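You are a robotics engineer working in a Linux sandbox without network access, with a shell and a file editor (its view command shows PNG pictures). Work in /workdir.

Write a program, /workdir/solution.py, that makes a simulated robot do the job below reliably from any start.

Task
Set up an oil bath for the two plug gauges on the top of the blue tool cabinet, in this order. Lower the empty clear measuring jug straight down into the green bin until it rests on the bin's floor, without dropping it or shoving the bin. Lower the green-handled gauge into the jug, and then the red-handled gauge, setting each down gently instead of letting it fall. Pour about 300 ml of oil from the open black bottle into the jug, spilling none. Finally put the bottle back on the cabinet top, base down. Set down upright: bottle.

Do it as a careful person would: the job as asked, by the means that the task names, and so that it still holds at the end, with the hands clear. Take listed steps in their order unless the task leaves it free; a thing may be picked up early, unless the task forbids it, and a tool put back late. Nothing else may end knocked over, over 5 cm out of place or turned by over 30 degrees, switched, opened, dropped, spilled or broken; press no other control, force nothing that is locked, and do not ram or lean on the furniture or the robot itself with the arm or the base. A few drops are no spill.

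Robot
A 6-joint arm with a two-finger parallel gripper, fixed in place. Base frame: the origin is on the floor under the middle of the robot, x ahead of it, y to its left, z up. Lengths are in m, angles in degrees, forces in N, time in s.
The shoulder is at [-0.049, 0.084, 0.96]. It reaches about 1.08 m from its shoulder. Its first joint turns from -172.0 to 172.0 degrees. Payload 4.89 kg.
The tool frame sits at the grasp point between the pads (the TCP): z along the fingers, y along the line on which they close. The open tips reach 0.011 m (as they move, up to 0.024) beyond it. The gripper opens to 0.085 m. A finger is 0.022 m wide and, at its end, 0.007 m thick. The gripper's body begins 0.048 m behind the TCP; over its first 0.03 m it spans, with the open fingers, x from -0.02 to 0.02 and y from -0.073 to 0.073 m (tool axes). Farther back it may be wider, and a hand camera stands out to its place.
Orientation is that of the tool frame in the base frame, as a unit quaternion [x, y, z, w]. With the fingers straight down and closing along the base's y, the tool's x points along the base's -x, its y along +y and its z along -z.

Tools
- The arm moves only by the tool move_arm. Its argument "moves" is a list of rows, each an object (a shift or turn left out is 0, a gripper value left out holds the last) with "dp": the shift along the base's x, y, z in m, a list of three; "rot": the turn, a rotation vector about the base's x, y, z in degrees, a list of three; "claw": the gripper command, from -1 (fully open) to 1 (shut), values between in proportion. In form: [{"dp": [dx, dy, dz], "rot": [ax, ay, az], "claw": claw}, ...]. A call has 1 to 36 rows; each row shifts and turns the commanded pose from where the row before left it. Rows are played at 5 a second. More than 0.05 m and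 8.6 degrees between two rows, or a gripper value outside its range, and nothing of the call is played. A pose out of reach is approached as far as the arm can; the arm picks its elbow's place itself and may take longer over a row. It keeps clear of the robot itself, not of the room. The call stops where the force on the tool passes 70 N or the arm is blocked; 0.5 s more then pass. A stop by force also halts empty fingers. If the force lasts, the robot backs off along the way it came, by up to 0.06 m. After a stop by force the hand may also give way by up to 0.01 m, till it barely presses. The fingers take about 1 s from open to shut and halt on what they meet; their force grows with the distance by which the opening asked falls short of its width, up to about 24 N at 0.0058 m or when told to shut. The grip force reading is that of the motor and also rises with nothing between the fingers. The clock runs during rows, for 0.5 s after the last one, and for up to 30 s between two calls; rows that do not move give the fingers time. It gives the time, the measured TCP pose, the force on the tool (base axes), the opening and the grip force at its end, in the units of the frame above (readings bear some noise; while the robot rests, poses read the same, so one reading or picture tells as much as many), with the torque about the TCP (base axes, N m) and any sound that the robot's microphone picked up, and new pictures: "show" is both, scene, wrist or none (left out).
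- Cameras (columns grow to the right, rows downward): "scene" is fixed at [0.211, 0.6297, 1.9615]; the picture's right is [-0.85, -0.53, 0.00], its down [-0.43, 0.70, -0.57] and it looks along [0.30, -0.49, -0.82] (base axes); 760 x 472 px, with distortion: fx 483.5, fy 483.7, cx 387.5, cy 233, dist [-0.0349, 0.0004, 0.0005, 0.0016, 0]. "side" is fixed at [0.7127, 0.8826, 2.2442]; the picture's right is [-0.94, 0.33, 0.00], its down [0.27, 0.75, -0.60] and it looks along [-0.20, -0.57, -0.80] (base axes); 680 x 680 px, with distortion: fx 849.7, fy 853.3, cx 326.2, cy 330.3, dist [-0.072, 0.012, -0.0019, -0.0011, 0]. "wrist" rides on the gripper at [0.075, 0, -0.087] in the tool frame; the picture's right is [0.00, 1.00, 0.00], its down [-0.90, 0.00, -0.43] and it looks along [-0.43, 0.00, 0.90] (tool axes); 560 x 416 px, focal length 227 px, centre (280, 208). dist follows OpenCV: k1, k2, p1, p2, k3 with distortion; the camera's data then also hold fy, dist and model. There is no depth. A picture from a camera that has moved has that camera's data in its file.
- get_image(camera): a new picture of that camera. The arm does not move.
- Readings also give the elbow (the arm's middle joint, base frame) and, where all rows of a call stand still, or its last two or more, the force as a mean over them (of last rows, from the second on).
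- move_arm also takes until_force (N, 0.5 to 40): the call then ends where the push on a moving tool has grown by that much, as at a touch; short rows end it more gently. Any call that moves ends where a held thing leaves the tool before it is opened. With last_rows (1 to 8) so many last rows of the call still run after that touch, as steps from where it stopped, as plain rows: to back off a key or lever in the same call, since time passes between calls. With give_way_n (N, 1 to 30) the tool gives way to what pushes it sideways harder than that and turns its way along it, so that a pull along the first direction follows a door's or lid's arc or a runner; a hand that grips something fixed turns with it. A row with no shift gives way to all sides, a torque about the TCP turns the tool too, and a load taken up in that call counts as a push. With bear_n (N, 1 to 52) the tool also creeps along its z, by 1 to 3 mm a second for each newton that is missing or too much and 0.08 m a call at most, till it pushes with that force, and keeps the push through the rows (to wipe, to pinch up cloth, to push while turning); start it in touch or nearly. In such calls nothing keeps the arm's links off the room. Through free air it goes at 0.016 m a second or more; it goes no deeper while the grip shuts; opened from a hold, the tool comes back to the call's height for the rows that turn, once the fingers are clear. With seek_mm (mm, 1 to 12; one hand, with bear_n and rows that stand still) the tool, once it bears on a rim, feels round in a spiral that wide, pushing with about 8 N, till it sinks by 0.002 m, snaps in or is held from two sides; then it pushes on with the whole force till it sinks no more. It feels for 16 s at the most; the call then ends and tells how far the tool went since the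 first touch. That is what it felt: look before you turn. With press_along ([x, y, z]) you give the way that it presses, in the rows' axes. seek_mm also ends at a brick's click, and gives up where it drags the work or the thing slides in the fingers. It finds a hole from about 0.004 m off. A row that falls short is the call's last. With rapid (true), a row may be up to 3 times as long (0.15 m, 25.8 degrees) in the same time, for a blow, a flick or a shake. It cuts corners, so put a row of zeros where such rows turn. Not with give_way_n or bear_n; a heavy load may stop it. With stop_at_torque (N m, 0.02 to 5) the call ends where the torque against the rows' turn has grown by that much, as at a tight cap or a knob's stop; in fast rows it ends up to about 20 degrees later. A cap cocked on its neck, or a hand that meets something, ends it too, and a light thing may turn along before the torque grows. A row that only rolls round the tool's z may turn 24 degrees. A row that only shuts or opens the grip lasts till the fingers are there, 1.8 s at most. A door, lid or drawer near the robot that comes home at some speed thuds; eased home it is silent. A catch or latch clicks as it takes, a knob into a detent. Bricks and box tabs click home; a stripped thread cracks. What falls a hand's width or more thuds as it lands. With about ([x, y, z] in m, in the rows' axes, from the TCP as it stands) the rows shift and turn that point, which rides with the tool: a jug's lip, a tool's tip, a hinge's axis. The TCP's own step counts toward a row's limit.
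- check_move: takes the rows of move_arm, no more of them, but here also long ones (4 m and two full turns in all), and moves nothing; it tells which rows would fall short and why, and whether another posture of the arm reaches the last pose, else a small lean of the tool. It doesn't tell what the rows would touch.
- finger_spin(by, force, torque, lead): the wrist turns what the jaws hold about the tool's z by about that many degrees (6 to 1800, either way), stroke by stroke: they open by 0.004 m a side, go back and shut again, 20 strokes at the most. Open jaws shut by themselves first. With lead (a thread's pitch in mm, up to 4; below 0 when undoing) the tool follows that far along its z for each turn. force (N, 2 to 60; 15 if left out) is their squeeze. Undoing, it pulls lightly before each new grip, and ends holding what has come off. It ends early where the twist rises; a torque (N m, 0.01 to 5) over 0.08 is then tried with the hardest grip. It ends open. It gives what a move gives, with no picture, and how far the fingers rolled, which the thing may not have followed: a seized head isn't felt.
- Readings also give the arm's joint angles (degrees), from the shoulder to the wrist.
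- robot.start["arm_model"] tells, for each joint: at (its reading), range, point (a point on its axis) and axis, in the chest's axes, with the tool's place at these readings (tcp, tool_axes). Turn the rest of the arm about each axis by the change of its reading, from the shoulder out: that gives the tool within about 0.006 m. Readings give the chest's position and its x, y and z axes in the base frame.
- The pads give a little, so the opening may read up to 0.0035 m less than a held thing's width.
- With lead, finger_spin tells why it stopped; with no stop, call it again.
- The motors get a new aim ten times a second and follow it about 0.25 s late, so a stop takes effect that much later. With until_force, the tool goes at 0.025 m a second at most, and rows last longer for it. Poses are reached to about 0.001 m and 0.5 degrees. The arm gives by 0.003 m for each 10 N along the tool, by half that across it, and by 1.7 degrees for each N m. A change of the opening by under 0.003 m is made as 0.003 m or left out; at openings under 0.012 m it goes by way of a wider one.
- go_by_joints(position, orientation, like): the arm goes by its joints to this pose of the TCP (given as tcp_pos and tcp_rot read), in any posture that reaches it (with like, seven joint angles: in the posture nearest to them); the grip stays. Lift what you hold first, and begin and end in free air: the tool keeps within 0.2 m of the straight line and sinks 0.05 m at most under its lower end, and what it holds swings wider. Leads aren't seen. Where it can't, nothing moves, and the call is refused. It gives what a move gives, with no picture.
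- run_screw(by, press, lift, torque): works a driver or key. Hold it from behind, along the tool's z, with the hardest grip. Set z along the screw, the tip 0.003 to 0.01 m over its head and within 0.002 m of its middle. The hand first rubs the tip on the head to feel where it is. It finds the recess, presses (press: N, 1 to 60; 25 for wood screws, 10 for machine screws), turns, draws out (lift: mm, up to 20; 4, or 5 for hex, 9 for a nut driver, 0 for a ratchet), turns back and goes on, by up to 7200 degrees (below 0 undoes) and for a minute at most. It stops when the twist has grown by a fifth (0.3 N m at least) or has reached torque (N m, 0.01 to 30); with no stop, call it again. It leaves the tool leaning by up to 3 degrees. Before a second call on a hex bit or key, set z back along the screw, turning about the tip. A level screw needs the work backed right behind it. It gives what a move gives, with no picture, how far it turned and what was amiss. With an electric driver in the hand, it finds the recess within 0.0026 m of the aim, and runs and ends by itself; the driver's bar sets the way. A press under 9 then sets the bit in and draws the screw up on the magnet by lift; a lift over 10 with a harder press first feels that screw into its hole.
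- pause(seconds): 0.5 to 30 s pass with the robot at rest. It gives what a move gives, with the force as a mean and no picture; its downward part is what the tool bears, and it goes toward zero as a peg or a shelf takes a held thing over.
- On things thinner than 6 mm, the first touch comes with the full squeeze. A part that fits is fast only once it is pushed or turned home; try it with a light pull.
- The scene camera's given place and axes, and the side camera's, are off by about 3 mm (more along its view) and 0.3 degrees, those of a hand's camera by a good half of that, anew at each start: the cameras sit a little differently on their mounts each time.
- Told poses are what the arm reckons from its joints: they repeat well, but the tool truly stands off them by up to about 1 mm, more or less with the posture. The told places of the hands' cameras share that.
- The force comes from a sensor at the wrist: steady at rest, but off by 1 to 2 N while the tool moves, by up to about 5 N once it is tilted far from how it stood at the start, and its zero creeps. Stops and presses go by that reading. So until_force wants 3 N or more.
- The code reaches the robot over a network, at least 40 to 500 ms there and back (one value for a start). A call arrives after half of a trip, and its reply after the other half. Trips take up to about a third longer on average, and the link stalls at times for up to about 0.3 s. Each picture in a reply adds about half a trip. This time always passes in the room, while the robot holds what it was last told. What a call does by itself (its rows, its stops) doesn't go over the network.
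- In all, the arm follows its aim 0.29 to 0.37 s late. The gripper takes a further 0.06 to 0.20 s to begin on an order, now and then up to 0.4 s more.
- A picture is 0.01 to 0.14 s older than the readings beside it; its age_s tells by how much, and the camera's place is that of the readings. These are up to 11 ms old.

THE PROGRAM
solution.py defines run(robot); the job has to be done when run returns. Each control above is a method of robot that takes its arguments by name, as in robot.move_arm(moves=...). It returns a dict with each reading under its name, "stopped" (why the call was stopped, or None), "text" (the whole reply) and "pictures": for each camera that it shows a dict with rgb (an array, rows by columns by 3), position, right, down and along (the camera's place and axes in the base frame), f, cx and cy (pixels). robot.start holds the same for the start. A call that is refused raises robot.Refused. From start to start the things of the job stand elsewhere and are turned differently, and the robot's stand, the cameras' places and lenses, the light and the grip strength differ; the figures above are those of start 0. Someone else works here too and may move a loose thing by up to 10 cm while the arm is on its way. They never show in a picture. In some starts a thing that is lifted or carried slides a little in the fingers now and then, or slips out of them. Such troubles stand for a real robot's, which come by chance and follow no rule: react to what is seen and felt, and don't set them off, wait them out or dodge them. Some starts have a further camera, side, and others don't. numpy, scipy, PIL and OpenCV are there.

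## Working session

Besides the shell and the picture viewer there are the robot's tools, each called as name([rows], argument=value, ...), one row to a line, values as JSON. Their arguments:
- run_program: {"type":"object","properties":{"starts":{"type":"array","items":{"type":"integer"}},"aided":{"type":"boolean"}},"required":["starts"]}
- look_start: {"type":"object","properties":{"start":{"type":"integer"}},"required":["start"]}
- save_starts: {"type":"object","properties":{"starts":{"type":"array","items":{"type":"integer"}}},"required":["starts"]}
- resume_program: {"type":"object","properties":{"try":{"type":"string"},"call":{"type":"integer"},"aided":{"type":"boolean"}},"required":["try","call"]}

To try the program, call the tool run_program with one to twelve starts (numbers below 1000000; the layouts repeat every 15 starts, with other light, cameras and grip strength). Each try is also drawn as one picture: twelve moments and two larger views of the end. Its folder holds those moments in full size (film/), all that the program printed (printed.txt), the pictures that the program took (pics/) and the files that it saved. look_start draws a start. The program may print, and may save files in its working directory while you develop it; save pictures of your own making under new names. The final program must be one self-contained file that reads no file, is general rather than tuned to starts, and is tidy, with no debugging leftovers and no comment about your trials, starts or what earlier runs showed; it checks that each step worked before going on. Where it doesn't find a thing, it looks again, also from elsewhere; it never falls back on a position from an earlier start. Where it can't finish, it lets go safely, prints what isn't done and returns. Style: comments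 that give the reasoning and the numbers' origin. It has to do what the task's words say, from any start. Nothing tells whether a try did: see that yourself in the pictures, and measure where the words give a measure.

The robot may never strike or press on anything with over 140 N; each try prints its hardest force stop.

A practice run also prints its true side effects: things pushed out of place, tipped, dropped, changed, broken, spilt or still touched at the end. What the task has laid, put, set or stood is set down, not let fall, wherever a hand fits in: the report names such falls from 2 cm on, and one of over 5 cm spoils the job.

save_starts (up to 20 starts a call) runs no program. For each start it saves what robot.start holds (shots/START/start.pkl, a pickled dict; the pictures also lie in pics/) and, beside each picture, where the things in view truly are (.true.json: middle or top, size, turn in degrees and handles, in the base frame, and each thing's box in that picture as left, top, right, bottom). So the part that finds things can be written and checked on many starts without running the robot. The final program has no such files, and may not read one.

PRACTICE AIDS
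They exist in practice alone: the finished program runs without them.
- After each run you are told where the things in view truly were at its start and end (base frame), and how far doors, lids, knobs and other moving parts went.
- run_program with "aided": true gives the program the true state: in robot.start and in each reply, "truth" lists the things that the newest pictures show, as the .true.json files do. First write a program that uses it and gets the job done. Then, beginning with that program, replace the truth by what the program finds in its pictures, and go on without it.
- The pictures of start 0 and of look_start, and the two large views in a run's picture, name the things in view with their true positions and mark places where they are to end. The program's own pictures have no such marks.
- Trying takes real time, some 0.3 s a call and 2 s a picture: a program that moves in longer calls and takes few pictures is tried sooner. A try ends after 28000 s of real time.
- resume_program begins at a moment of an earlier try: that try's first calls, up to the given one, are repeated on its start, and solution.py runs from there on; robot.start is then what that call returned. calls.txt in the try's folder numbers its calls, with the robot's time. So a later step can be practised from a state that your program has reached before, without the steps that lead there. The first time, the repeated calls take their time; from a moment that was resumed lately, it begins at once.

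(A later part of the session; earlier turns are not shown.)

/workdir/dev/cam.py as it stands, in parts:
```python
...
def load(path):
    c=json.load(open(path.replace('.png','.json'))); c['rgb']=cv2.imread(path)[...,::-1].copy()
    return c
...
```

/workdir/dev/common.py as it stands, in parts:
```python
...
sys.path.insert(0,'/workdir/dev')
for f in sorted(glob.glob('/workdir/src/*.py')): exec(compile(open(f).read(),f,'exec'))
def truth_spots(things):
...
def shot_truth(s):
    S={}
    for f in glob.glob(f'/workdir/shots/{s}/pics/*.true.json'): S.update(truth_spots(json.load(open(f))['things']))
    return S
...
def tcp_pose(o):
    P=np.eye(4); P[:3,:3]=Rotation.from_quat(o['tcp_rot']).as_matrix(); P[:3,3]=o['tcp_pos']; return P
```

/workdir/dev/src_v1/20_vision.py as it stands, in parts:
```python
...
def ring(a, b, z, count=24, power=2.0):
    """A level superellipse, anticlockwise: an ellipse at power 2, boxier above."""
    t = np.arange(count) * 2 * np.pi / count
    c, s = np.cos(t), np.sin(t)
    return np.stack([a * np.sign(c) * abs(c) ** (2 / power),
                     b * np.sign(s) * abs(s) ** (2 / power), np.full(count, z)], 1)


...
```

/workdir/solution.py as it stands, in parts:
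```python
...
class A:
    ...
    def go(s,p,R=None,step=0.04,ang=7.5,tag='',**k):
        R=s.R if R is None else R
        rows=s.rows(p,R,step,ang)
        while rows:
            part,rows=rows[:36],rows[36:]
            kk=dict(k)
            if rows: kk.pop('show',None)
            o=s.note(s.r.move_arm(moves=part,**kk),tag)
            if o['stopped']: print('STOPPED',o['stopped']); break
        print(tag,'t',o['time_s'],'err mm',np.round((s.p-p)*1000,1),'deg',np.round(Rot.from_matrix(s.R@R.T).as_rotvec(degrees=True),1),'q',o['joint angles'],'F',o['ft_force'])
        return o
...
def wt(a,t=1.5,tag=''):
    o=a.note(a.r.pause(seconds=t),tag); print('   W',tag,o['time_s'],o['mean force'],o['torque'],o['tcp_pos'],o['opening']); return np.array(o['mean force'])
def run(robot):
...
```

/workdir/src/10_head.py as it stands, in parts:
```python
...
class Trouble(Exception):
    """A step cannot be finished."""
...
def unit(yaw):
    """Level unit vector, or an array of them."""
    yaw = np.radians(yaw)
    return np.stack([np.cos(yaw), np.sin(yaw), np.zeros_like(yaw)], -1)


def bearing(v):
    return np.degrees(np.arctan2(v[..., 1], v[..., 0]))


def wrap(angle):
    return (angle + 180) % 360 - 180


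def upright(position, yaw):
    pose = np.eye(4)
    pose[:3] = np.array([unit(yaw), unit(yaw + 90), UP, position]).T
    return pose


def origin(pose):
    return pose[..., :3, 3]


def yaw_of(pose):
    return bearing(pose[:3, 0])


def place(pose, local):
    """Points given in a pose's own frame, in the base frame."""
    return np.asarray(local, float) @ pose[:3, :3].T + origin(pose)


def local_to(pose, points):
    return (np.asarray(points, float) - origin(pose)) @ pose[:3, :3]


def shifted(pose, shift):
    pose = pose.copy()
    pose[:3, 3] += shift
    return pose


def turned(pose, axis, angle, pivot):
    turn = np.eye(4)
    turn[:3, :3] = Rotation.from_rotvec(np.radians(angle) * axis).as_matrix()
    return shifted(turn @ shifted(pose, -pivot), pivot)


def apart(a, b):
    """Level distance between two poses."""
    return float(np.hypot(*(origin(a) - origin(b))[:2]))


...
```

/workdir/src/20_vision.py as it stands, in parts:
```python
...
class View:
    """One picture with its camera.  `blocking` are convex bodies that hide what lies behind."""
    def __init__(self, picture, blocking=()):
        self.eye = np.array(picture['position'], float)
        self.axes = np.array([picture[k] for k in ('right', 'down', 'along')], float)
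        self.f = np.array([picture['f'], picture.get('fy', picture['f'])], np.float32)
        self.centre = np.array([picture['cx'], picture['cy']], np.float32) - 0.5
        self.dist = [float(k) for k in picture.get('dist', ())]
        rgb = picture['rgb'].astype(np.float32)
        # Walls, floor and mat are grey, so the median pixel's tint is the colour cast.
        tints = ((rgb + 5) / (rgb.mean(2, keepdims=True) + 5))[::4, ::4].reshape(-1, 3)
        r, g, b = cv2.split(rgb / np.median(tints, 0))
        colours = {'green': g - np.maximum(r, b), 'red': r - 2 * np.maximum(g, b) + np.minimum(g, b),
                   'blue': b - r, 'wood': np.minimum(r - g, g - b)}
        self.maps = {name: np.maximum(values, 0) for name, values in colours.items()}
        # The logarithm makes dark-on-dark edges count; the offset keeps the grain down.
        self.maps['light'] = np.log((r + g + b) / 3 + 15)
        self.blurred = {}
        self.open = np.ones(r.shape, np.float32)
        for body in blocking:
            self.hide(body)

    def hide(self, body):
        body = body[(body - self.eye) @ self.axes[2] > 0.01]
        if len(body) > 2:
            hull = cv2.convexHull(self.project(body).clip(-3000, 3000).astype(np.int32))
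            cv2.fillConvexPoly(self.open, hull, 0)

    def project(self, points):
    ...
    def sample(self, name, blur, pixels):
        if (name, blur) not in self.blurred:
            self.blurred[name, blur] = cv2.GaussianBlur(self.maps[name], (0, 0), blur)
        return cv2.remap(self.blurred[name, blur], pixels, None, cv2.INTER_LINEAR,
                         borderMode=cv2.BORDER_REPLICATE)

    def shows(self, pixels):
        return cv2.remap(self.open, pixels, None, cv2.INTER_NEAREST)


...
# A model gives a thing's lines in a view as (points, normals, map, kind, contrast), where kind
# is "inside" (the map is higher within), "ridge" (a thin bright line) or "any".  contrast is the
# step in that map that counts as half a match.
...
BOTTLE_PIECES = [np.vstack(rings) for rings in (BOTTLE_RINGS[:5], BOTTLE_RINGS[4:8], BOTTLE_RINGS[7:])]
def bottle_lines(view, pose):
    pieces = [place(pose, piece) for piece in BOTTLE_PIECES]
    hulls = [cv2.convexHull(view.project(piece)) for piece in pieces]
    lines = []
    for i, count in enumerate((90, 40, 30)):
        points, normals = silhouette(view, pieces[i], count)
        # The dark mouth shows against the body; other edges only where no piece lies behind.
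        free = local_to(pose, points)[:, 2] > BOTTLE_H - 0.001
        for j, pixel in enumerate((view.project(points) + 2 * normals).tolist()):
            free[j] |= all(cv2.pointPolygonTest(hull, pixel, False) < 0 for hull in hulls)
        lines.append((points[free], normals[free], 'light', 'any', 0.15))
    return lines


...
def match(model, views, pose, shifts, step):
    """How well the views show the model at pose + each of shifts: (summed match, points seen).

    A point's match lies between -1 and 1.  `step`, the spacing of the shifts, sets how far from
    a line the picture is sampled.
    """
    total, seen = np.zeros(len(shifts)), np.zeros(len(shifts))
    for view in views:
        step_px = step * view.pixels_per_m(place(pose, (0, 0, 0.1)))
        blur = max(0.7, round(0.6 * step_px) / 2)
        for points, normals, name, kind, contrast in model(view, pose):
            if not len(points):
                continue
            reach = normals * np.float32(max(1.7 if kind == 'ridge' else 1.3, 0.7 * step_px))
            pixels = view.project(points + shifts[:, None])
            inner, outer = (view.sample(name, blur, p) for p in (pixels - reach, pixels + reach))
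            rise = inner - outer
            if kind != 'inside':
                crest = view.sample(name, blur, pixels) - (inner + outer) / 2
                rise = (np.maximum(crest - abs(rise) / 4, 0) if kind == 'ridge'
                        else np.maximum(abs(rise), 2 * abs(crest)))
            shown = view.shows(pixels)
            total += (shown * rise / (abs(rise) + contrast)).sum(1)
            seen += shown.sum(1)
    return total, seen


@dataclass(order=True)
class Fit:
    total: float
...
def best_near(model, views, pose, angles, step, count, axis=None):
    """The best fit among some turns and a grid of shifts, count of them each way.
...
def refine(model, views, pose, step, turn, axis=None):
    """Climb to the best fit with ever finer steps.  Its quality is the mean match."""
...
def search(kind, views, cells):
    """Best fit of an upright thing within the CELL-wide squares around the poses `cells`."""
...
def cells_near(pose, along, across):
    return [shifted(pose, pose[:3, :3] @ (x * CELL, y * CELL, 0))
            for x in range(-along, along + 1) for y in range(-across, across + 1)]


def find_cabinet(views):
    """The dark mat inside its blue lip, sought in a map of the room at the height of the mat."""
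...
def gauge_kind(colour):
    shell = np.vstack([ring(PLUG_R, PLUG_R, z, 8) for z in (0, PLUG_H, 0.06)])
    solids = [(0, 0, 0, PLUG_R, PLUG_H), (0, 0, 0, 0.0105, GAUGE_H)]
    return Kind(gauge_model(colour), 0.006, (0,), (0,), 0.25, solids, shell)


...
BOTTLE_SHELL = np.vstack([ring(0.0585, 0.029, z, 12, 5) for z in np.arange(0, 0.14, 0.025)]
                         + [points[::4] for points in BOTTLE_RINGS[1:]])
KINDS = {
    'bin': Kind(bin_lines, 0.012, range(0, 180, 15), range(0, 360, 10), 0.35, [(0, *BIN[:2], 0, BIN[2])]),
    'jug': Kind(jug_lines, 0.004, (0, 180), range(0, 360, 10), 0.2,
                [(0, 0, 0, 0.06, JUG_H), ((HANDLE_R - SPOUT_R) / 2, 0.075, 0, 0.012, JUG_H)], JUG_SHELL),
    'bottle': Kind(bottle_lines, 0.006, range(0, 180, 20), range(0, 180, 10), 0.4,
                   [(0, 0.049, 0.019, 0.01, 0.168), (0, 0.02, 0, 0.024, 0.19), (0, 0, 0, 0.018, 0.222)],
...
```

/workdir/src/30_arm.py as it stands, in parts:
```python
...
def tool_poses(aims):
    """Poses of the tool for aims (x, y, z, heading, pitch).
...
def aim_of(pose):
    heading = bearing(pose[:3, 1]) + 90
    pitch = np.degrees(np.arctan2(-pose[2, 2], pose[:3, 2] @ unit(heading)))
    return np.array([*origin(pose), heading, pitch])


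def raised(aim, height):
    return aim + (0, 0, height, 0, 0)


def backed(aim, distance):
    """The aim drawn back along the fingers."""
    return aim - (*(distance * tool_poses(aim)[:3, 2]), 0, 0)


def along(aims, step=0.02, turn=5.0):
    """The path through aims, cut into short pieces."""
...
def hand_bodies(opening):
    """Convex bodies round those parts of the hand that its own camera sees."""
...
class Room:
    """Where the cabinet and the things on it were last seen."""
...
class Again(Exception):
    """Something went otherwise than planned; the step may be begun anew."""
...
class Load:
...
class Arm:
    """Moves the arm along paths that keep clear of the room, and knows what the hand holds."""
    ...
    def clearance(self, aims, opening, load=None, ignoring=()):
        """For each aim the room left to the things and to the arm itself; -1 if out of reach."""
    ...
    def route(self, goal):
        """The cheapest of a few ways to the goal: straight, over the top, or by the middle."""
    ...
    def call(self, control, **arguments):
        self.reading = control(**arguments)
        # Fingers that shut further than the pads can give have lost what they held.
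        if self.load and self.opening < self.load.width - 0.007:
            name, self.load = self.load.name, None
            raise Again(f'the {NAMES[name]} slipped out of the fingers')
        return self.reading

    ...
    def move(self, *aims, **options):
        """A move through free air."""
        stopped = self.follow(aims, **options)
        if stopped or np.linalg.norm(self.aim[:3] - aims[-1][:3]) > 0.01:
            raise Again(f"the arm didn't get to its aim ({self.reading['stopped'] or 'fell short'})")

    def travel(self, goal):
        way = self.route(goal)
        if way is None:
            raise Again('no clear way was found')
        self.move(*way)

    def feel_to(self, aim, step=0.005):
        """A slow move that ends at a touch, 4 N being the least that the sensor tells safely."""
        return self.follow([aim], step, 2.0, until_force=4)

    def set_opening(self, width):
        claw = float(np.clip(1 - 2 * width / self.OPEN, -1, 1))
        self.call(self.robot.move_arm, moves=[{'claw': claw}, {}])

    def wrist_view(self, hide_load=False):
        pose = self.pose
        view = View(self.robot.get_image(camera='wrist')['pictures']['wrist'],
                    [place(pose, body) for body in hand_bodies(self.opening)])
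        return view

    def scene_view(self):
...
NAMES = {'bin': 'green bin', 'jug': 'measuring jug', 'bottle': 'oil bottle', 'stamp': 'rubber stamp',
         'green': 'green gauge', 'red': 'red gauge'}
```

```bash
cd /workdir && cat > dev/t5.py <<'E'
from common import *
# scene-only refit and spurious levels
import collections
R=collections.defaultdict(list)
for s in map(int,sys.argv[1:]):
    d=pickle.load(open(f'shots/{s}/start.pkl','rb')); T=shot_truth(s)
    class Rb:
        start=d
        def get_image(self,camera): return d
    A=Arm(Rb()); v=A.scene_view(); out=[]
    for k in ('bin','jug','bottle','green','red'):
        K=KINDS[k]; same=refine(K.model,[v],T[k],0.004,K.turn)
        f=search(K,[v],cells_near(shifted(T[k],(0.03,-0.05,0)),2,2))
        out.append('%s %.2f/%.2f d%.0f'%(k[:3],same.quality,f.quality,apart(f.pose,T[k])*1e3))
    print(s,*out,sep=' | ')
E
(python dev/t5.py $(seq 0 14) > /tmp/a & python dev/t5.py $(seq 30 44) > /tmp/b; wait; cat /tmp/a /tmp/b)
```

```text
0 | bin 0.45/0.45 d2 | jug 0.58/0.58 d0 | bot 0.63/0.63 d1 | gre 0.52/0.52 d1 | red 0.65/0.65 d0
1 | bin 0.51/0.51 d6 | jug 0.52/0.52 d8 | bot 0.68/0.68 d7 | gre 0.52/0.52 d10 | red 0.64/0.64 d10
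2 | bin 0.34/0.34 d2 | jug 0.58/0.58 d1 | bot 0.69/0.69 d2 | gre 0.46/0.46 d0 | red 0.56/0.56 d0
3 | bin 0.35/0.35 d10 | jug 0.44/0.44 d6 | bot 0.59/0.59 d11 | gre 0.49/0.49 d6 | red 0.55/0.55 d7
4 | bin 0.51/0.51 d12 | jug 0.53/0.53 d6 | bot 0.67/0.67 d11 | gre 0.50/0.50 d10 | red 0.62/0.62 d8
5 | bin 0.50/0.50 d13 | jug 0.52/0.52 d10 | bot 0.65/0.65 d10 | gre 0.45/0.45 d9 | red 0.60/0.60 d9
6 | bin 0.41/0.41 d7 | jug 0.49/0.49 d3 | bot 0.66/0.66 d8 | gre 0.41/0.41 d3 | red 0.54/0.54 d4
7 | bin 0.52/0.52 d5 | jug 0.52/0.52 d3 | bot 0.64/0.64 d4 | gre 0.47/0.47 d3 | red 0.63/0.63 d3
8 | bin 0.49/0.49 d4 | jug 0.53/0.53 d1 | bot 0.59/0.60 d152 | gre 0.52/0.52 d1 | red 0.64/0.64 d2
9 | bin 0.58/0.58 d1 | jug 0.50/0.50 d3 | bot 0.57/0.52 d91 | gre 0.53/0.53 d4 | red 0.64/0.64 d4
10 | bin 0.44/0.44 d8 | jug 0.45/0.45 d6 | bot 0.59/0.59 d7 | gre 0.49/0.49 d8 | red 0.61/0.61 d8
11 | bin 0.56/0.56 d2 | jug 0.62/0.62 d4 | bot 0.67/0.67 d2 | gre 0.52/0.52 d4 | red 0.55/0.55 d3
12 | bin 0.48/0.48 d11 | jug 0.52/0.53 d6 | bot 0.62/0.62 d8 | gre 0.53/0.53 d5 | red 0.65/0.65 d5
13 | bin 0.53/0.53 d6 | jug 0.51/0.51 d7 | bot 0.68/0.68 d9 | gre 0.44/0.44 d6 | red 0.59/0.59 d7
14 | bin 0.58/0.58 d6 | jug 0.53/0.53 d5 | bot 0.55/0.56 d90 | gre 0.53/0.53 d7 | red 0.59/0.59 d7
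30 | bin 0.40/0.40 d2 | jug 0.46/0.46 d2 | bot 0.54/0.54 d3 | gre 0.48/0.48 d3 | red 0.59/0.59 d3
31 | bin 0.52/0.52 d6 | jug 0.56/0.56 d7 | bot 0.64/0.64 d6 | gre 0.50/0.50 d7 | red 0.63/0.63 d7
32 | bin 0.67/0.67 d3 | jug 0.64/0.64 d2 | bot 0.58/0.61 d138 | gre 0.53/0.53 d3 | red 0.60/0.60 d2
33 | bin 0.36/0.36 d11 | jug 0.58/0.58 d10 | bot 0.60/0.59 d13 | gre 0.49/0.49 d11 | red 0.58/0.58 d11
34 | bin 0.47/0.47 d8 | jug 0.49/0.49 d7 | bot 0.60/0.61 d5 | gre 0.49/0.49 d6 | red 0.60/0.60 d6
35 | bin 0.49/0.49 d5 | jug 0.49/0.49 d2 | bot 0.55/0.54 d129 | gre 0.48/0.48 d1 | red 0.57/0.57 d1
36 | bin 0.49/0.49 d6 | jug 0.46/0.46 d3 | bot 0.70/0.71 d7 | gre 0.50/0.50 d4 | red 0.60/0.60 d4
37 | bin 0.48/0.48 d4 | jug 0.49/0.49 d3 | bot 0.62/0.62 d4 | gre 0.48/0.48 d2 | red 0.62/0.62 d1
38 | bin 0.42/0.42 d4 | jug 0.53/0.53 d2 | bot 0.64/0.64 d3 | gre 0.51/0.51 d3 | red 0.62/0.62 d3
39 | bin 0.48/0.48 d6 | jug 0.50/0.50 d2 | bot 0.53/0.53 d4 | gre 0.47/0.48 d3 | red 0.60/0.60 d2
40 | bin 0.48/0.48 d3 | jug 0.55/0.55 d5 | bot 0.64/0.65 d3 | gre 0.51/0.51 d5 | red 0.62/0.62 d5
41 | bin 0.51/0.51 d7 | jug 0.53/0.54 d4 | bot 0.59/0.60 d5 | gre 0.50/0.50 d6 | red 0.60/0.60 d7
42 | bin 0.47/0.44 d4 | jug 0.56/0.56 d4 | bot 0.64/0.64 d4 | gre 0.55/0.55 d3 | red 0.65/0.65 d3
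43 | bin 0.55/0.55 d7 | jug 0.56/0.56 d1 | bot 0.66/0.66 d5 | gre 0.52/0.52 d4 | red 0.65/0.65 d3
44 | bin 0.34/0.34 d13 | jug 0.31/0.31 d12 | bot 0.73/0.73 d16 | gre 0.42/0.42 d20 | red 0.48/0.48 d20
```

```bash
cd /workdir && python - <<'E'
p='src/20_vision.py'; s=open(p).read()
s=s.replace("""        self.maps['light'] = np.log((r + g + b) / 3 + 15)
""","""        self.maps['light'] = np.log((r + g + b) / 3 + 15)
        self.maps['peak'] = np.log(np.maximum(np.maximum(r, g), b) + 15)
""")
s=s.replace("""                rise = (np.maximum(crest - abs(rise) / 4, 0) if kind == 'ridge'
                        else np.maximum(abs(rise), 2 * abs(crest)))
""","""                if kind == 'ridge':
                    rise = np.maximum(crest - abs(rise) / 4, 0)
                else:
                    # Black and glossy: its edge may be darker or brighter than what lies behind,
                    # but it is even along its length, and within it is dark.
                    lengthways = reach[:, ::-1] * np.float32((1, -1))
                    uneven = view.sample(name, blur, pixels + lengthways) - view.sample(name, blur, pixels - lengthways)
                    within = view.sample(name, blur, pixels - 2 * reach)
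                    rise = (np.maximum(abs(rise), 2 * crest) - abs(uneven)) * ((4.9 - within) / 0.4).clip(0, 1)
""")
s=s.replace("normals[free], 'light', 'any', 0.15","normals[free], 'peak', 'black', 0.12")
s=s.replace('''is "inside" (the map is higher within), "ridge" (a thin bright line) or "any".''','''is "inside" (the map is higher within), "ridge" (a thin bright line) or "black".''')
open(p,'w').write(s)
E
cat > dev/t6.py <<'E'
from common import *
k=sys.argv[1]; K=KINDS[k]
def wv(o):
    P=tcp_pose(o); return View(o['pictures']['wrist'],[place(P,b) for b in hand_bodies(o['opening'])])
def test(V,T):
    same=refine(K.model,V,T[k],0.004,K.turn)
    f=search(K,V,cells_near(shifted(T[k],(0.03,-0.05,0)),2,2))
    g=search(K,V,[c for c in cells_near(T['cabinet'],3,5) if apart(c,T[k])>(.2 if k=='bin' else .1)])
    return '%.2f d%.0f/%.0f sp %.2f(%.0f)'%(same.quality,apart(same.pose,T[k])*1e3,apart(f.pose,T[k])*1e3,g.quality,apart(g.pose,T[k])*1e3)
if sys.argv[2]=='scene':
  for s in (0,1,2,3,4,5,8,9,14,30,32,33,35,39,44):
    d=pickle.load(open(f'shots/{s}/start.pkl','rb')); T=shot_truth(s)
    class Rb:
        start=d
        def get_image(self,camera): return d
    print(s,test([Arm(Rb()).scene_view()],T),end=' | ')
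else:
  for s in (0,2,4,5,6,7,8,9,10,11,12,13):
    L=pickle.load(open(f'runs/009_start{s}/log.pkl','rb')); T=shot_truth(s)
    print(s,test([wv(o) for t,o in L if t==k][:2],T),end=' | ')
print()
E
(python dev/t6.py bottle scene > /tmp/a & python dev/t6.py bottle wrist > /tmp/b; wait; cat /tmp/a /tmp/b)
```

```text
0 0.58 d2/2 sp 0.43(147) | 1 0.64 d8/8 sp 0.34(98) | 2 0.65 d3/3 sp 0.32(147) | 3 0.63 d10/10 sp 0.34(192) | 4 0.57 d10/10 sp 0.37(228) | 5 0.58 d10/10 sp 0.36(140) | 8 0.52 d4/3 sp 0.45(119) | 9 0.43 d2/2 sp 0.36(293) | 14 0.44 d6/5 sp 0.28(156) | 30 0.48 d4/3 sp 0.26(342) | 32 0.54 d4/4 sp 0.45(253) | 33 0.57 d10/10 sp 0.39(241) | 35 0.42 d5/5 sp 0.30(199) | 39 0.37 d5/5 sp 0.43(297) | 44 0.65 d17/17 sp 0.35(315) | 
0 0.56 d4/4 sp 0.44(143) | 2 0.55 d1/1 sp 0.26(173) | 4 0.42 d1/1 sp 0.18(128) | 5 0.59 d1/0 sp 0.26(170) | 6 0.61 d3/2 sp 0.24(256) | 7 0.58 d2/2 sp 0.28(142) | 8 0.49 d1/2 sp 0.23(145) | 9 0.54 d1/0 sp 0.25(105) | 10 0.53 d3/3 sp 0.23(141) | 11 0.50 d2/1 sp 0.31(166) | 12 0.53 d2/1 sp 0.20(213) | 13 0.60 d2/2 sp 0.26(269) | 
```

```bash
cd /workdir && (for k in bin green; do echo $k; python dev/t6.py $k wrist; done > /tmp/a & for k in jug red; do echo $k; python dev/t6.py $k wrist; done > /tmp/b; wait; cat /tmp/a /tmp/b)
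```

```text
bin
0 0.66 d4/4 sp 0.14(200) | 2 0.59 d1/1 sp 0.12(190) | 4 0.61 d1/1 sp 0.14(147) | 5 0.67 d1/1 sp 0.11(193) | 6 0.68 d2/2 sp 0.12(165) | 7 0.71 d1/1 sp 0.12(241) | 8 0.64 d2/2 sp 0.16(171) | 9 0.52 d5/2 sp 0.52(5) | 10 0.72 d2/2 sp 0.14(235) | 11 0.69 d2/2 sp 0.10(212) | 12 0.61 d2/2 sp 0.32(82) | 13 0.70 d3/2 sp 0.12(223) | 
green
0 0.48 d4/4 sp 0.14(277) | 2 0.39 d1/0 sp 0.18(241) | 4 0.39 d1/1 sp 0.18(131) | 5 0.44 d1/1 sp 0.15(226) | 6 0.46 d4/4 sp 0.20(115) | 7 0.49 d1/0 sp 0.13(154) | 8 0.46 d0/0 sp 0.19(138) | 9 0.46 d1/1 sp 0.18(129) | 10 0.50 d2/2 sp 0.18(104) | 11 0.48 d1/0 sp 0.13(152) | 12 0.42 d2/2 sp 0.19(126) | 13 0.48 d1/1 sp 0.18(216) | 
jug
0 0.58 d4/4 sp 0.20(197) | 2 0.51 d2/2 sp 0.20(223) | 4 0.44 d1/0 sp 0.19(236) | 5 0.46 d1/1 sp 0.20(116) | 6 0.55 d3/3 sp 0.16(121) | 7 0.51 d2/2 sp 0.19(100) | 8 0.45 d2/2 sp 0.15(145) | 9 0.50 d2/2 sp 0.20(117) | 10 0.57 d3/3 sp 0.25(245) | 11 0.53 d1/1 sp 0.20(145) | 12 0.59 d2/2 sp 0.18(106) | 13 0.63 d1/1 sp 0.22(252) | 
red
0 0.51 d4/4 sp 0.14(210) | 2 0.46 d1/1 sp 0.13(202) | 4 0.52 d1/1 sp 0.19(134) | 5 0.53 d1/1 sp 0.16(115) | 6 0.49 d3/3 sp 0.22(80) | 7 0.56 d0/0 sp 0.23(187) | 8 0.51 d1/1 sp 0.17(129) | 9 0.51 d1/1 sp 0.20(130) | 10 0.59 d2/2 sp 0.16(236) | 11 0.56 d2/2 sp 0.19(138) | 12 0.50 d2/2 sp 0.16(197) | 13 0.56 d2/2 sp 0.35(296) | 
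```

```bash
cd /workdir && python - <<'E'
p='src/20_vision.py'; s=open(p).read()
s=s.replace("(0,), (0,), 0.25, solids","(0,), (0,), 0.28, solids").replace("range(0, 360, 10), 0.35,","range(0, 360, 10), 0.38,").replace("range(0, 360, 10), 0.2,","range(0, 360, 10), 0.27,").replace("range(0, 180, 10), 0.4,","range(0, 180, 10), 0.35,")
s=s.replace('''@dataclass
class Kind:''','''def bare_mat(views, cabinet):
    """A test for level points: is the mat there seen to be free of flat clutter?"""
    step = 0.004
    xs, ys = np.arange(-MAT[0], MAT[0], step), np.arange(-MAT[1], MAT[1], step)
    plane = place(cabinet, np.stack(np.broadcast_arrays(xs[:, None], ys, 0.005), -1))
    clean = np.zeros(plane.shape[:2], bool)
    for view in views:
        pixels = view.project(plane)
        peak = view.sample('peak', 1.0, pixels)
        # The mat's mottling and the shadows are soft; clutter has sharp edges or colour.
        rough = abs(peak - cv2.blur(peak, (5, 5))) > 0.09
        coloured = peak - view.sample('light', 1.0, pixels) > 0.2
        busy = (rough | coloured | (view.shows(pixels) == 0)).astype(np.uint8)
        clean |= cv2.dilate(busy, np.ones((7, 7), np.uint8)) == 0

    def test(points):
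        index = np.round((local_to(cabinet, points)[:, :2] + MAT) / step).astype(int)
        return (index >= 3).all() and (index < np.array(clean.shape) - 3).all() and clean[tuple(index.T)].all()
    return test


@dataclass
class Kind:''')
open(p,'w').write(s)
p='src/30_arm.py'; s=open(p).read()
s=s.replace('''    def wrist_view(self, hide_load=False):
        pose = self.pose
        view = View(self.robot.get_image(camera='wrist')['pictures']['wrist'],
                    [place(pose, body) for body in hand_bodies(self.opening)])
        return view
''','''    def wrist_view(self):
        return View(self.robot.get_image(camera='wrist')['pictures']['wrist'],
                    [place(self.pose, body) for body in hand_bodies(self.opening)])
''')
open(p,'w').write(s)
E
cat > src/40_job.py <<'E'

# ---------------------------------------------------------------- the job

@dataclass
class Hold:
    """A way to take a thing."""
    aim: tuple         # the tool's aim in the thing's frame
    opening: float     # the fingers' opening on the way in and out
    width: float       # the opening that they read when they hold it
    standoff: float    # from so far back along the fingers the way in is straight
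    turns: tuple = (0,)  # turns about the vertical that leave the thing as it is

    def on(self, pose):
        return aim_of(pose @ tool_poses(self.aim))


# The jug is taken by the top of its handle, best with the camera over the jug so that it shows.
JUG_HOLDS = [Hold((0.088, 0, 0.122, heading, pitch), 0.045, 0.022, 0.06)
             for heading in (180, 0) for pitch in (90, 80, 100)]
# A gauge is taken by its very top, with the hand leaning: in the jug the fingers' wide links
# then pass the rim near its middle although the gauge stands off it.
GAUGE_HOLDS = [Hold((0, 0, GAUGE_H + 0.003, 0, pitch), 0.04, 0.019, 0.055, tuple(range(0, 360, 15)))
               for pitch in (102, 110)]
# For pouring, the bottle is taken across its thickness, as near to the middle of its weight as
# the palm lets; pitch 20 keeps the wrist over the clutter.
BODY_HOLDS = [Hold((-0.023, 0, 0.1, 0, 20), 0.085, 0.057, 0.06, (0, 180))]
NECK_HOLDS = [Hold((0, 0, BOTTLE_H + 0.004, 0, 90), 0.06, 0.033, 0.05, (0, 180))]

GAUGE_OFFSET = 0.021   # from the jug's axis: 8 mm between the two plugs, 7 mm to the wall
WANTED_ML = 300
N_PER_ML = 0.87e-3 * 9.81  # motor oil has 0.87 g/ml


class Meter:
    """Adds up the oil poured from the fall of the held weight.

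    The sensor's error changes with each move but is steady at rest.  So only changes within a
    rest are counted, and each move is bridged with the flows just before and after it.
    """

    def __init__(self):
        self.poured = self.flow = 0.0
        self.time, self.rest, self.before = None, [], None

    def moved(self):
        self.before, self.rest = (self.time, self.flow, self.poured), []

    def read(self, reading):
        self.rest.append((reading['time_s'], reading['mean force'][2] / N_PER_ML))
        if len(self.rest) < 3:
            return
        t, ml = np.array(self.rest).T
        first = max(np.polyfit(t[:3], ml[:3], 1)[0], 0)
        self.time, self.flow = t[-1], max(np.polyfit(t[-3:], ml[-3:], 1)[0], 0)
        time, flow, poured = self.before
        bridge = (t[0] - time) * (flow + first) / 2 if time else 0
        if poured == 0 and ml[-1] - ml[0] < 8:
            self.poured = self.flow = 0.0
        else:
            self.poured = poured + bridge + ml[-1] - ml[0]


class Job:

    def __init__(self, robot):
        self.arm = Arm(robot)
        self.room = self.things = None
        self.taken = None   # the hold in use and where its thing stood
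        self.meter = Meter()

    # ------------------------------------------------------------ finding things

    def find_the_cabinet(self):
        arm = self.arm
        views = [arm.scene_view()]
        for swing in (0, -60, 0, 60):
            fit = find_cabinet(views)
            if fit.quality > 0.25:
                self.room = arm.room = Room(fit.pose)
                self.things = self.room.things
                return
            arm.move(np.r_[arm.linkage.shoulder + 0.4 * unit(swing) + 0.4 * UP, swing + 180, 105])
            views = [arm.scene_view(), arm.wrist_view()]
        raise Trouble('the blue tool cabinet was not found')

    def views_of_the_mat(self, back):
        views, cabinet = [], self.room.cabinet
        for y in (0.18, 0.0, -0.16):
            self.arm.travel(np.r_[place(cabinet, (-back, y, 0.39)), yaw_of(cabinet) + 180, 98])
            views.append(self.arm.wrist_view())
        return views

    def search_the_mat(self, names):
        """Look the whole top over, from further back too if need be.  Gives the names not found."""
        for back in (0.14, 0.2):
            views = self.views_of_the_mat(back)
            self.room.cabinet = refine(cabinet_lines, views, self.room.cabinet, 0.008, 1.5).pose
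            for name in names:
                fit = search(KINDS[name], views, cells_near(self.room.cabinet, 3, 5))
                if fit.quality >= KINDS[name].least:
                    self.things[name] = fit.pose
                    names = [other for other in names if other != name]
            if not names:
                break
        return names

    def survey(self):
        self.find_the_cabinet()
        missing = [NAMES[name] for name in self.search_the_mat(list(KINDS)) if name != 'stamp']
        if missing:
            raise Trouble('not found: ' + ', '.join(missing))

    def sight(self, name, views):
        """The thing's pose in these views, sought up to 0.15 m around its last one, or None."""
        kind, last = KINDS[name], self.things[name]
        same = refine(kind.model, views, last, 0.003, kind.turn / 2)
        other = search(kind, views, cells_near(last, 2, 2))
        # Most often it hasn't moved, so another place has to fit clearly better.
        fit = other if other.total > 1.15 * same.total else same
        LOG('sight', name, same, other, last)
        return fit.pose if fit.quality >= kind.least else None

    def view_from_above(self, name, side):
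        """Bring the camera about 0.3 m from the thing, to one side of it or the other."""
        arm, load = self.arm, self.arm.load
        pitch = arm.aim[4] if load else 98
        # Where the thing is to be in the picture: above the fingers, and beside a held bottle.
        gaze = np.array((-0.45, 0.85 * side, 1) if pitch < 45 else (-0.22, 0.25 * side, 1))
        headings = yaw_of(self.room.cabinet) + 180 + np.array((0, 30, -30, 60, -60, 90, -90, 120, -120))
        for distance in (0.3, 0.35, 0.4, 0.45):
            eye = (0.075, 0, -0.087) + distance * gaze / np.linalg.norm(gaze)
            for heading in sorted(headings, key=lambda h: abs(wrap(h - arm.aim[3]))) if load else headings:
                aim = np.array([0, 0, 0, heading, pitch])
                aim[:3] = place(self.things[name], (0, 0, 0.09)) - place(tool_poses(aim), eye)
                if aim[2] > TOP + Arm.HIGH + (0.11 if load else 0.03) and \
                        arm.clearance([aim], arm.opening, load)[0] > 0.02 and arm.route(aim):
                    arm.travel(aim)
                    return [self.view_past_load()]
        return []

    def view_past_load(self):
        view, load = self.arm.wrist_view(), self.arm.load
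        if load:
            self.see_grip(view)
            if load.name == 'bottle':
                for piece in BOTTLE_PIECES:
                    view.hide(place(self.arm.pose @ load.grip, piece * (1.05, 1.1, 1)))
        return view

    def find(self, name):
        """Find a thing anew from above; a second view settles it if it isn't where it was."""
        views = []
        for side in (1, -1):
            views += self.view_from_above(name, side)
            pose = self.sight(name, views) if views else None
            if pose is not None:
                moved, self.things[name] = apart(pose, self.things[name]) > 0.012, pose
                if not moved or side < 0:
                    return
        if self.arm.load or self.search_the_mat([name]):
            raise Again(f'the {NAMES[name]} was not found')

    def confirm(self, name, view):
        """Refine a thing's pose from close by, or break off if it is no longer there."""
        pose = self.sight(name, [view])
        if pose is None or apart(pose, self.things[name]) > 0.015 or \
                abs(wrap(yaw_of(pose) - yaw_of(self.things[name]))) > 8:
            raise Again(f'the {NAMES[name]} is not where it was')
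        self.things[name] = pose

    def check_tall_things(self, but):
        """Before going down among them, see that the bottle and the bin stand where they did."""
        view = self.arm.scene_view()
        for name in ('bottle', 'bin'):
            if name not in but:
                pose = self.sight(name, [view])
                # The scene camera's own error comes to 0.02 m on the mat.
                if pose is not None and apart(pose, self.things[name]) > 0.025:
                    aim = self.arm.aim
                    self.find(name)
                    self.arm.travel(aim)

    def see_grip(self, view):
        """Measure how the held thing sits in the fingers, as it may have slid or turned."""
        arm = self.arm
        kind, across = KINDS[arm.load.name], arm.pose[:3, 1]
        held = arm.pose @ arm.load.grip
        same = refine(kind.model, [view], held, 0.001, 1.0, across)
        rough = best_near(kind.model, [view], held, np.arange(-15, 16, 3), 0.003, 7, across)
        other = refine(kind.model, [view], rough.pose, 0.0015, 1.5, across)
        fit = other if other.total > 1.05 * same.total else same
        LOG('grip', arm.load.name, same, other, held)
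        if fit.quality >= kind.least:
            arm.load.grip = np.linalg.inv(arm.pose) @ fit.pose

    # ------------------------------------------------------------ taking and setting down

    def room_for(self, hold, pose, name, inside=()):
        """The hand's clearance on its way in to a thing that stands at pose."""
        at = hold.on(pose)
        way = along([raised(backed(at, hold.standoff), 0.04), backed(at, hold.standoff), at, raised(at, 0.04)])
        return self.arm.clearance(way, hold.opening, None, (name, *inside)).min()

    def choose(self, name, holds, later=None):
        """The roomiest way to take a thing, as (room, hold, the thing's pose turned to suit it)."""
        pose, ways = self.things[name], []
        inside = ('bin', 'jug') if origin(pose)[2] > TOP + FLOOR / 2 else ()
        for rank, hold in enumerate(holds):
            room_later = later(hold) if later else np.inf
            for turn in hold.turns:
                spun = turned(pose, UP, turn, origin(pose))
                room = min(self.room_for(hold, spun, name, inside), room_later)
                twist = abs(wrap(hold.on(spun)[3] - yaw_of(self.room.cabinet) - 180))
                ways.append((min(room, 0.02) - 0.002 * rank - 0.00002 * twist, room, hold, spun))
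        return max(ways, key=lambda way: way[0])[1:]

    def pick_up(self, name, holds, later=None):
        arm = self.arm
        room, hold, self.things[name] = self.choose(name, holds, later)
        if room < Arm.TIGHT:
            raise Again(f'the hand has no room at the {NAMES[name]}')
        arm.set_opening(hold.opening)
        arm.travel(backed(hold.on(self.things[name]), hold.standoff))
        self.confirm(name, arm.wrist_view())
        pose = self.things[name]
        at, before = hold.on(pose), backed(hold.on(pose), hold.standoff)
        if not (arm.feel_to(before) or arm.feel_to(at)):
            arm.set_opening(0)
        if abs(arm.opening - hold.width) > 0.005:
            arm.set_opening(hold.opening)
            arm.move(before, step=0.01)
            raise Again(f'the fingers missed the {NAMES[name]}')
        arm.load = Load(name, np.linalg.inv(tool_poses(hold.aim)), arm.opening)
        self.taken = hold, pose
        arm.move(raised(at, 0.04), step=0.01)
        self.see_grip(arm.wrist_view())

    def aim_to_put(self, pose):
        """The aim that brings the held thing to pose; it undoes a turn in the fingers."""
        return aim_of(pose @ np.linalg.inv(self.arm.load.grip))

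    def set_down(self, target, height, into=None, release=None):
        """Lower the held thing from `height` above target() until it is felt to rest, and let go."""
        arm, name, hold = self.arm, self.arm.load.name, self.taken[0]
        arm.travel(raised(self.aim_to_put(target()), height))
        self.check_tall_things(but=(name,))
        view = self.view_past_load()
        if into:
            self.confirm(into, view)
        above = raised(self.aim_to_put(target()), height)
        early = arm.feel_to(above) or arm.feel_to(raised(above, 0.02 - height))
        if not early:
            self.see_grip(arm.wrist_view())
        aim = self.aim_to_put(target())
        early = early or arm.feel_to(raised(aim, 0.012))
        touched = not early and arm.feel_to(raised(aim, -0.012), step=0.002)
        LOG('touch', name, early, touched, arm.aim - aim, arm.reading['ft_force'])
        if not touched:
            arm.move(above, step=0.015)
            raise Again(f'the {NAMES[name]} did not come to rest at the right height')
        self.things[name], arm.load = target(), None
        arm.set_opening(release or hold.opening)
        LOG('released', name, arm.reading['ft_force'])
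        arm.move(raised(arm.aim, 0.07) if into else backed(arm.aim, hold.standoff), step=0.01)

    # ------------------------------------------------------------ the steps

    def jug_place(self, end):
        """Spout and handle lie along the bin, so the axis stands 0.015 m off its middle."""
        bin_ = self.things['bin']
        yaw = yaw_of(bin_) + end
        return upright(origin(bin_) + FLOOR * UP - 0.015 * unit(yaw), yaw)

    def jug_is_in_bin(self):
        x, y, z = local_to(self.things['bin'], origin(self.things['jug']))
        return abs(x) < BIN[0] - JUG_FOOT_R and abs(y) < BIN[1] - JUG_FOOT_R

    def jug_into_bin(self):
        def best_end(hold):
            return max((min(self.room_for(hold, self.jug_place(end), 'jug', ('bin',)), 0.03), end)
                       for end in (0, 180))

        if not self.arm.load:
            self.find('jug')
            if self.jug_is_in_bin():
                return
            self.pick_up('jug', JUG_HOLDS, lambda hold: best_end(hold)[0])
        self.find('bin')
        end = best_end(self.taken[0])[1]
        self.set_down(lambda: self.jug_place(end), BIN[2] + 0.03, 'bin', release=0.04)
        self.find('jug')
        if not self.jug_is_in_bin():
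            raise Again('the jug is not in the bin')

    def gauge_place(self, heading):
        return upright(origin(self.things['jug']) + FLOOR * UP - GAUGE_OFFSET * unit(heading), heading)

    def gauge_is_in_jug(self, name):
        return apart(self.things[name], self.things['jug']) < JUG_FOOT_R - 0.01

    def gauge_into_jug(self, name):
        def room(hold, heading):
            return min(self.room_for(hold, self.gauge_place(heading), name, ('bin', 'jug', 'green')), 0.02)

        def best_heading(hold):
            jug = self.things['jug']
            if name == 'red':
                heading = bearing(origin(self.things['green']) - origin(jug))
                return max((room(hold, heading + turn) - abs(turn) * 1e-4, heading + turn)
                           for turn in (0, 10, -10, 20, -20))
            # Across the jug the fingers' links lie toward the spout, where the rim is widest.
            return max((min(room(hold, heading), room(hold, heading + 180)) - abs(turn) * 1e-4, heading)
                       for turn in range(-90, 90, 15) for heading in (yaw_of(jug) + 90 + turn,))

        if not self.arm.load:
            self.find(name)
            if self.gauge_is_in_jug(name):
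                return
            self.pick_up(name, GAUGE_HOLDS, lambda hold: best_heading(hold)[0])
        self.find('jug')
        heading = best_heading(self.taken[0])[1]
        self.set_down(lambda: self.gauge_place(heading), JUG_H + 0.025, 'jug', release=0.027)
        self.confirm(name, self.arm.wrist_view())

    def make_room_for_bottle(self):
        """Where the hand can't get at the bottle's side, stand it elsewhere by its neck first."""
        views = self.views_of_the_mat(0.14)
        for view in views:
            for name, pose in self.things.items():
                for middle, length, width, radius, height in KINDS[name].solids:
                    view.hide(place(pose, np.vstack([ring(length + radius, width + radius, z, 12, 4)
                                                     for z in (0, height)]) + (middle, 0, 0)))
        is_bare = bare_mat(views, self.room.cabinet)
        foot = np.vstack([ring(a, a / 2, 0, 16, 5) for a in (0.02, 0.04, 0.06)])
        spots = [upright(place(self.room.cabinet, (x, y, 0)), yaw) for x in np.arange(-0.16, 0.17, 0.02)
                 for y in np.arange(-0.26, 0.27, 0.02) for yaw in range(0, 360, 15)]
        for spot in sorted(spots, key=lambda spot: apart(spot, self.things['bottle'])):
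            if is_bare(place(spot, foot)) and self.room_for(BODY_HOLDS[0], spot, 'bottle') > 0.02 and \
                    self.room.distance(place(spot, BOTTLE_SHELL), ('bottle', 'mat')).min() > 0.025:
                room, end = max((self.room_for(NECK_HOLDS[0], end, 'bottle'), turn) for turn in (0, 180)
                                for end in (turned(spot, UP, turn, origin(spot)),))
                if room > 0.02:
                    return turned(spot, UP, end, origin(spot))
        raise Again('there is no free place for the bottle')

    def take_bottle(self):
        if not self.arm.load:
            self.find('bottle')
            if self.choose('bottle', BODY_HOLDS)[0] < 0.01:
                self.spot = self.make_room_for_bottle()
                self.find('bottle')
                self.pick_up('bottle', NECK_HOLDS)
        if self.arm.load and self.taken[0] in NECK_HOLDS:
            self.set_down(lambda: self.spot, 0.04)
            self.find('bottle')
        if not self.arm.load:
            self.pick_up('bottle', BODY_HOLDS)

    def pouring_pose(self, heading, tilt):
        """The tilted bottle with its lip 0.02 m short of the jug's axis, as low as is safe."""
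        pose = turned(upright(np.zeros(3), heading), unit(heading + 90), tilt, np.zeros(3))
        lip = origin(self.things['jug']) + JUG_H * UP - 0.02 * unit(heading)
        pose = shifted(pose, lip - place(pose, (NECK_R, 0, BOTTLE_H)))
        lifts = np.arange(0.02, 0.26, 0.005)
        room = self.room.distance(place(pose, BOTTLE_SHELL) + lifts[:, None, None] * UP, ('bottle',))
        # 0.018 m leaves room for a slide in the fingers.
        blocked = np.flatnonzero(room.min(1) < 0.018)
        return shifted(pose, lifts[min(blocked[-1] + 1, len(lifts) - 1) if len(blocked) else 0] * UP)

    def pouring_heading(self):
        def merit(heading):
            aims = [self.aim_to_put(self.pouring_pose(heading, tilt)) for tilt in (0, 25, 50, 65, 80, 105)]
            for aim in aims:
                aim[3] = heading
            room = self.arm.clearance(along(aims), self.arm.opening, self.arm.load).min()
            hand = self.arm.clearance(along(aims), self.arm.opening, None, ('bottle',)).min()
            return (min(room, 0.012) * 5 + min(hand, 0.04) - 0.1 * aims[3][2]
                    - 0.00005 * abs(wrap(heading - self.arm.aim[3]))), room, heading

        _, room, heading = max(map(merit, range(0, 360, 15)))
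        if room < Arm.TIGHT:
            raise Again('there is no room to pour')
        return heading

    def pour(self):
        arm, meter = self.arm, self.meter
        if meter.poured > WANTED_ML - 20:
            return
        self.take_bottle()
        self.find('jug')
        heading = self.pouring_heading()

        def tilt_to(*tilts, turn=3.0):
            arm.move(*[np.r_[aim[:3], heading + wrap(aim[3] - heading), aim[4]] for tilt in tilts
                       for aim in (self.aim_to_put(self.pouring_pose(heading, tilt)),)], turn=turn, step=0.02)

        arm.travel(self.aim_to_put(self.pouring_pose(heading, 0)))
        self.see_grip(arm.wrist_view())
        tilt = 44
        tilt_to(15, 30, tilt)
        while True:
            meter.moved()
            while len(meter.rest) < 3 or (meter.flow > 6 and meter.poured + 1.5 * meter.flow < WANTED_ML):
                meter.read(arm.call(arm.robot.pause, seconds=0.5))
            LOG('meter', tilt, meter.poured, meter.flow, len(meter.rest))
            if meter.poured + 1.5 * meter.flow >= WANTED_ML - 5 or tilt > 105:
                break
            if meter.poured == 0:
                self.see_grip(arm.wrist_view())
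            tilt += float(np.clip((WANTED_ML - meter.poured) / 20, 1.5, 4))
            tilt_to(tilt)
        tilt_to(tilt - 12, turn=6)
        meter.poured += meter.flow
        arm.call(arm.robot.pause, seconds=2)
        tilt_to(*np.linspace(tilt - 12, 0, 6)[1:])
        if tilt > 105:
            raise Trouble(f'the bottle gave only about {meter.poured:.0f} ml')

    def bottle_back(self):
        if self.arm.load:
            self.set_down(lambda: self.taken[1], 0.05)
        self.find('bottle')


def run(robot):
    job = Job(robot)
    steps = [('finding the things', job.survey),
             ('lowering the jug into the bin', job.jug_into_bin),
             ('lowering the green gauge into the jug', lambda: job.gauge_into_jug('green')),
             ('lowering the red gauge into the jug', lambda: job.gauge_into_jug('red')),
             ('pouring the oil', job.pour),
             ('putting the bottle back', job.bottle_back)]
    for done, (what, step) in enumerate(steps):
        for attempt in range(5):
            try:
                step()
                break
            except Again as why:
                print(f'{what}: {why}; trying again')
        else:
            print('Not done: ' + '; '.join(what for what, _ in steps[done:]))
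            return
    print(f'Done, with about {job.meter.poured:.0f} ml of oil in the jug.')
E
cat > dev/wrap.py <<'E'


# ---- development wrapper
import pickle, traceback, time
_LOG = []
def LOG(*a): _LOG.append(('log', a))
class _Proxy:
    def __init__(s, r): s.r = r; s.start = r.start; s.Refused = r.Refused; _LOG.append(('start', dict(r.start)))
    def __getattr__(s, n):
        f = getattr(s.r, n)
        def g(**k):
            o = f(**k); d = dict(o)
            if d.get('pictures'):
                d['pictures'] = {c: {**p, 'rgb': cv2.imencode('.png', p['rgb'])[1]} for c, p in d['pictures'].items()}
            _LOG.append((n, (k, d))); return o
        return g
_run = run
def run(robot):
    try: _run(_Proxy(robot))
    except Exception: traceback.print_exc()
    finally:
        out = [(n, tuple(vars(x) if isinstance(x, Fit) else x for x in a)) if n == 'log' else (n, a) for n, a in _LOG]
        pickle.dump(out, open('log.pkl', 'wb'))
E
cat > dev/build.sh <<'E'
cd /workdir; cat src/*.py dev/wrap.py "$@" > solution.py; python -c "import ast;ast.parse(open('solution.py').read())"
E
sed -i 's/^for f in sorted/def LOG(*a): pass\nfor f in sorted/' dev/common.py
cat > dev/t7.py <<'E'
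# offline planning test with true poses
from common import *
for s in range(15):
    d=pickle.load(open(f'shots/{s}/start.pkl','rb')); T=shot_truth(s)
    class Rb: start=d
    J=Job(Rb()); J.room=J.arm.room=Room(T['cabinet']); J.things=J.room.things
    J.things.update({k:T[k] for k in KINDS if k in T})
    out=[]
    t=time.time()
    for nm,H in (('jug',JUG_HOLDS),('green',GAUGE_HOLDS),('red',GAUGE_HOLDS),('bottle',BODY_HOLDS)):
        r,h,p=J.choose(nm,H); out.append('%s %.3f %s h%.0f'%(nm,r,h.aim[3:],h.on(p)[3]))
        if nm=='jug':
            e=[(J.room_for(h,J.jug_place(e),'jug',('bin',)),e) for e in (0,180)]; out.append(str(np.round([x[0] for x in e],3))); J.things['jug']=J.jug_place(max(e)[1])
        elif nm!='bottle': del J.things[nm]
    J.arm.load=Load('bottle',np.linalg.inv(tool_poses(BODY_HOLDS[0].aim)),.057); J.arm.reading=dict(d,opening=.057)
    h=J.pouring_heading(); out.append('pour %d'%h+str(np.round([place(J.pouring_pose(h,t),(NECK_R,0,BOTTLE_H))[2]-TOP-.149 for t in (50,60,70,80,90)],3)))
    print(s,'stamp' in T,*out,'%.1f'%(time.time()-t),sep=' | ')
E
python dev/t7.py
```

```text
0 | False | jug 0.022 (180, 90) h90 | [0.046 0.03 ] | green 0.054 (0, 102) h187 | red 0.047 (0, 102) h173 | bottle 0.035 (0, 20) h-23 | pour 255[0.16  0.115 0.085 0.075 0.06 ] | 0.4
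1 | False | jug 0.077 (180, 90) h266 | [0.042 0.057] | green 0.046 (0, 102) h187 | red 0.054 (0, 102) h181 | bottle 0.029 (0, 20) h-75 | pour 255[0.11  0.095 0.08  0.065 0.055] | 0.4
2 | False | jug 0.077 (180, 90) h-81 | [0.081 0.081] | green 0.035 (0, 102) h174 | red 0.025 (0, 110) h184 | bottle 0.051 (0, 20) h-46 | pour 255[0.115 0.095 0.08  0.065 0.055] | 0.4
3 | False | jug 0.077 (180, 90) h63 | [0.069 0.024] | green 0.045 (0, 102) h180 | red 0.054 (0, 102) h178 | bottle -0.022 (0, 20) h1 | pour 255[0.11  0.095 0.08  0.065 0.055] | 0.4
4 | False | jug 0.077 (180, 90) h-70 | [0.03  0.058] | green 0.024 (0, 110) h183 | red 0.025 (0, 102) h187 | bottle 0.025 (0, 20) h193 | pour 15[0.16  0.12  0.085 0.075 0.055] | 0.4
5 | False | jug 0.077 (180, 90) h-64 | [0.081 0.081] | green 0.021 (0, 102) h198 | red 0.051 (0, 102) h174 | bottle 0.041 (0, 20) h199 | pour 255[0.11  0.095 0.08  0.065 0.055] | 0.4
6 | False | jug 0.077 (180, 90) h5 | [0.044 0.074] | green 0.025 (0, 110) h176 | red 0.054 (0, 102) h173 | bottle -0.032 (0, 20) h139 | pour 270[0.115 0.095 0.08  0.065 0.055] | 0.4
7 | False | jug 0.077 (180, 90) h-25 | [0.06  0.081] | green 0.054 (0, 102) h182 | red 0.054 (0, 102) h174 | bottle 0.051 (0, 20) h-37 | pour 255[0.11  0.095 0.08  0.065 0.055] | 0.4
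8 | False | jug 0.077 (180, 90) h-19 | [0.079 0.081] | green 0.054 (0, 102) h173 | red 0.020 (0, 102) h153 | bottle -1.000 (0, 20) h171 | pour 255[0.11  0.095 0.08  0.065 0.055] | 0.4
9 | False | jug 0.020 (180, 100) h90 | [0.044 0.081] | green 0.026 (0, 110) h186 | red 0.041 (0, 102) h179 | bottle 0.019 (0, 20) h199 | pour 270[0.11  0.095 0.08  0.065 0.055] | 0.4
10 | False | jug 0.040 (180, 90) h145 | [0.047 0.081] | green 0.028 (0, 110) h186 | red 0.012 (0, 110) h182 | bottle -0.022 (0, 20) h180 | pour 270[0.11  0.095 0.08  0.065 0.055] | 0.4
11 | False | jug 0.077 (180, 90) h212 | [0.081 0.081] | green 0.054 (0, 102) h176 | red 0.007 (0, 110) h175 | bottle 0.019 (0, 20) h156 | pour 255[0.11  0.095 0.08  0.065 0.055] | 0.4
12 | False | jug 0.065 (180, 90) h183 | [0.081 0.05 ] | green 0.054 (0, 102) h184 | red 0.054 (0, 102) h177 | bottle 0.011 (0, 20) h240 | pour 255[0.11  0.095 0.08  0.065 0.055] | 0.4
13 | False | jug 0.077 (180, 90) h75 | [0.031 0.081] | green 0.018 (0, 110) h180 | red 0.054 (0, 102) h186 | bottle 0.043 (0, 20) h-85 | pour 300[0.165 0.125 0.09  0.065 0.055] | 0.4
14 | False | jug 0.077 (180, 90) h-45 | [0.045 0.081] | green 0.024 (0, 102) h225 | red 0.014 (0, 110) h228 | bottle 0.017 (0, 20) h-46 | pour 60[0.13  0.1   0.085 0.07  0.055] | 0.4
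```

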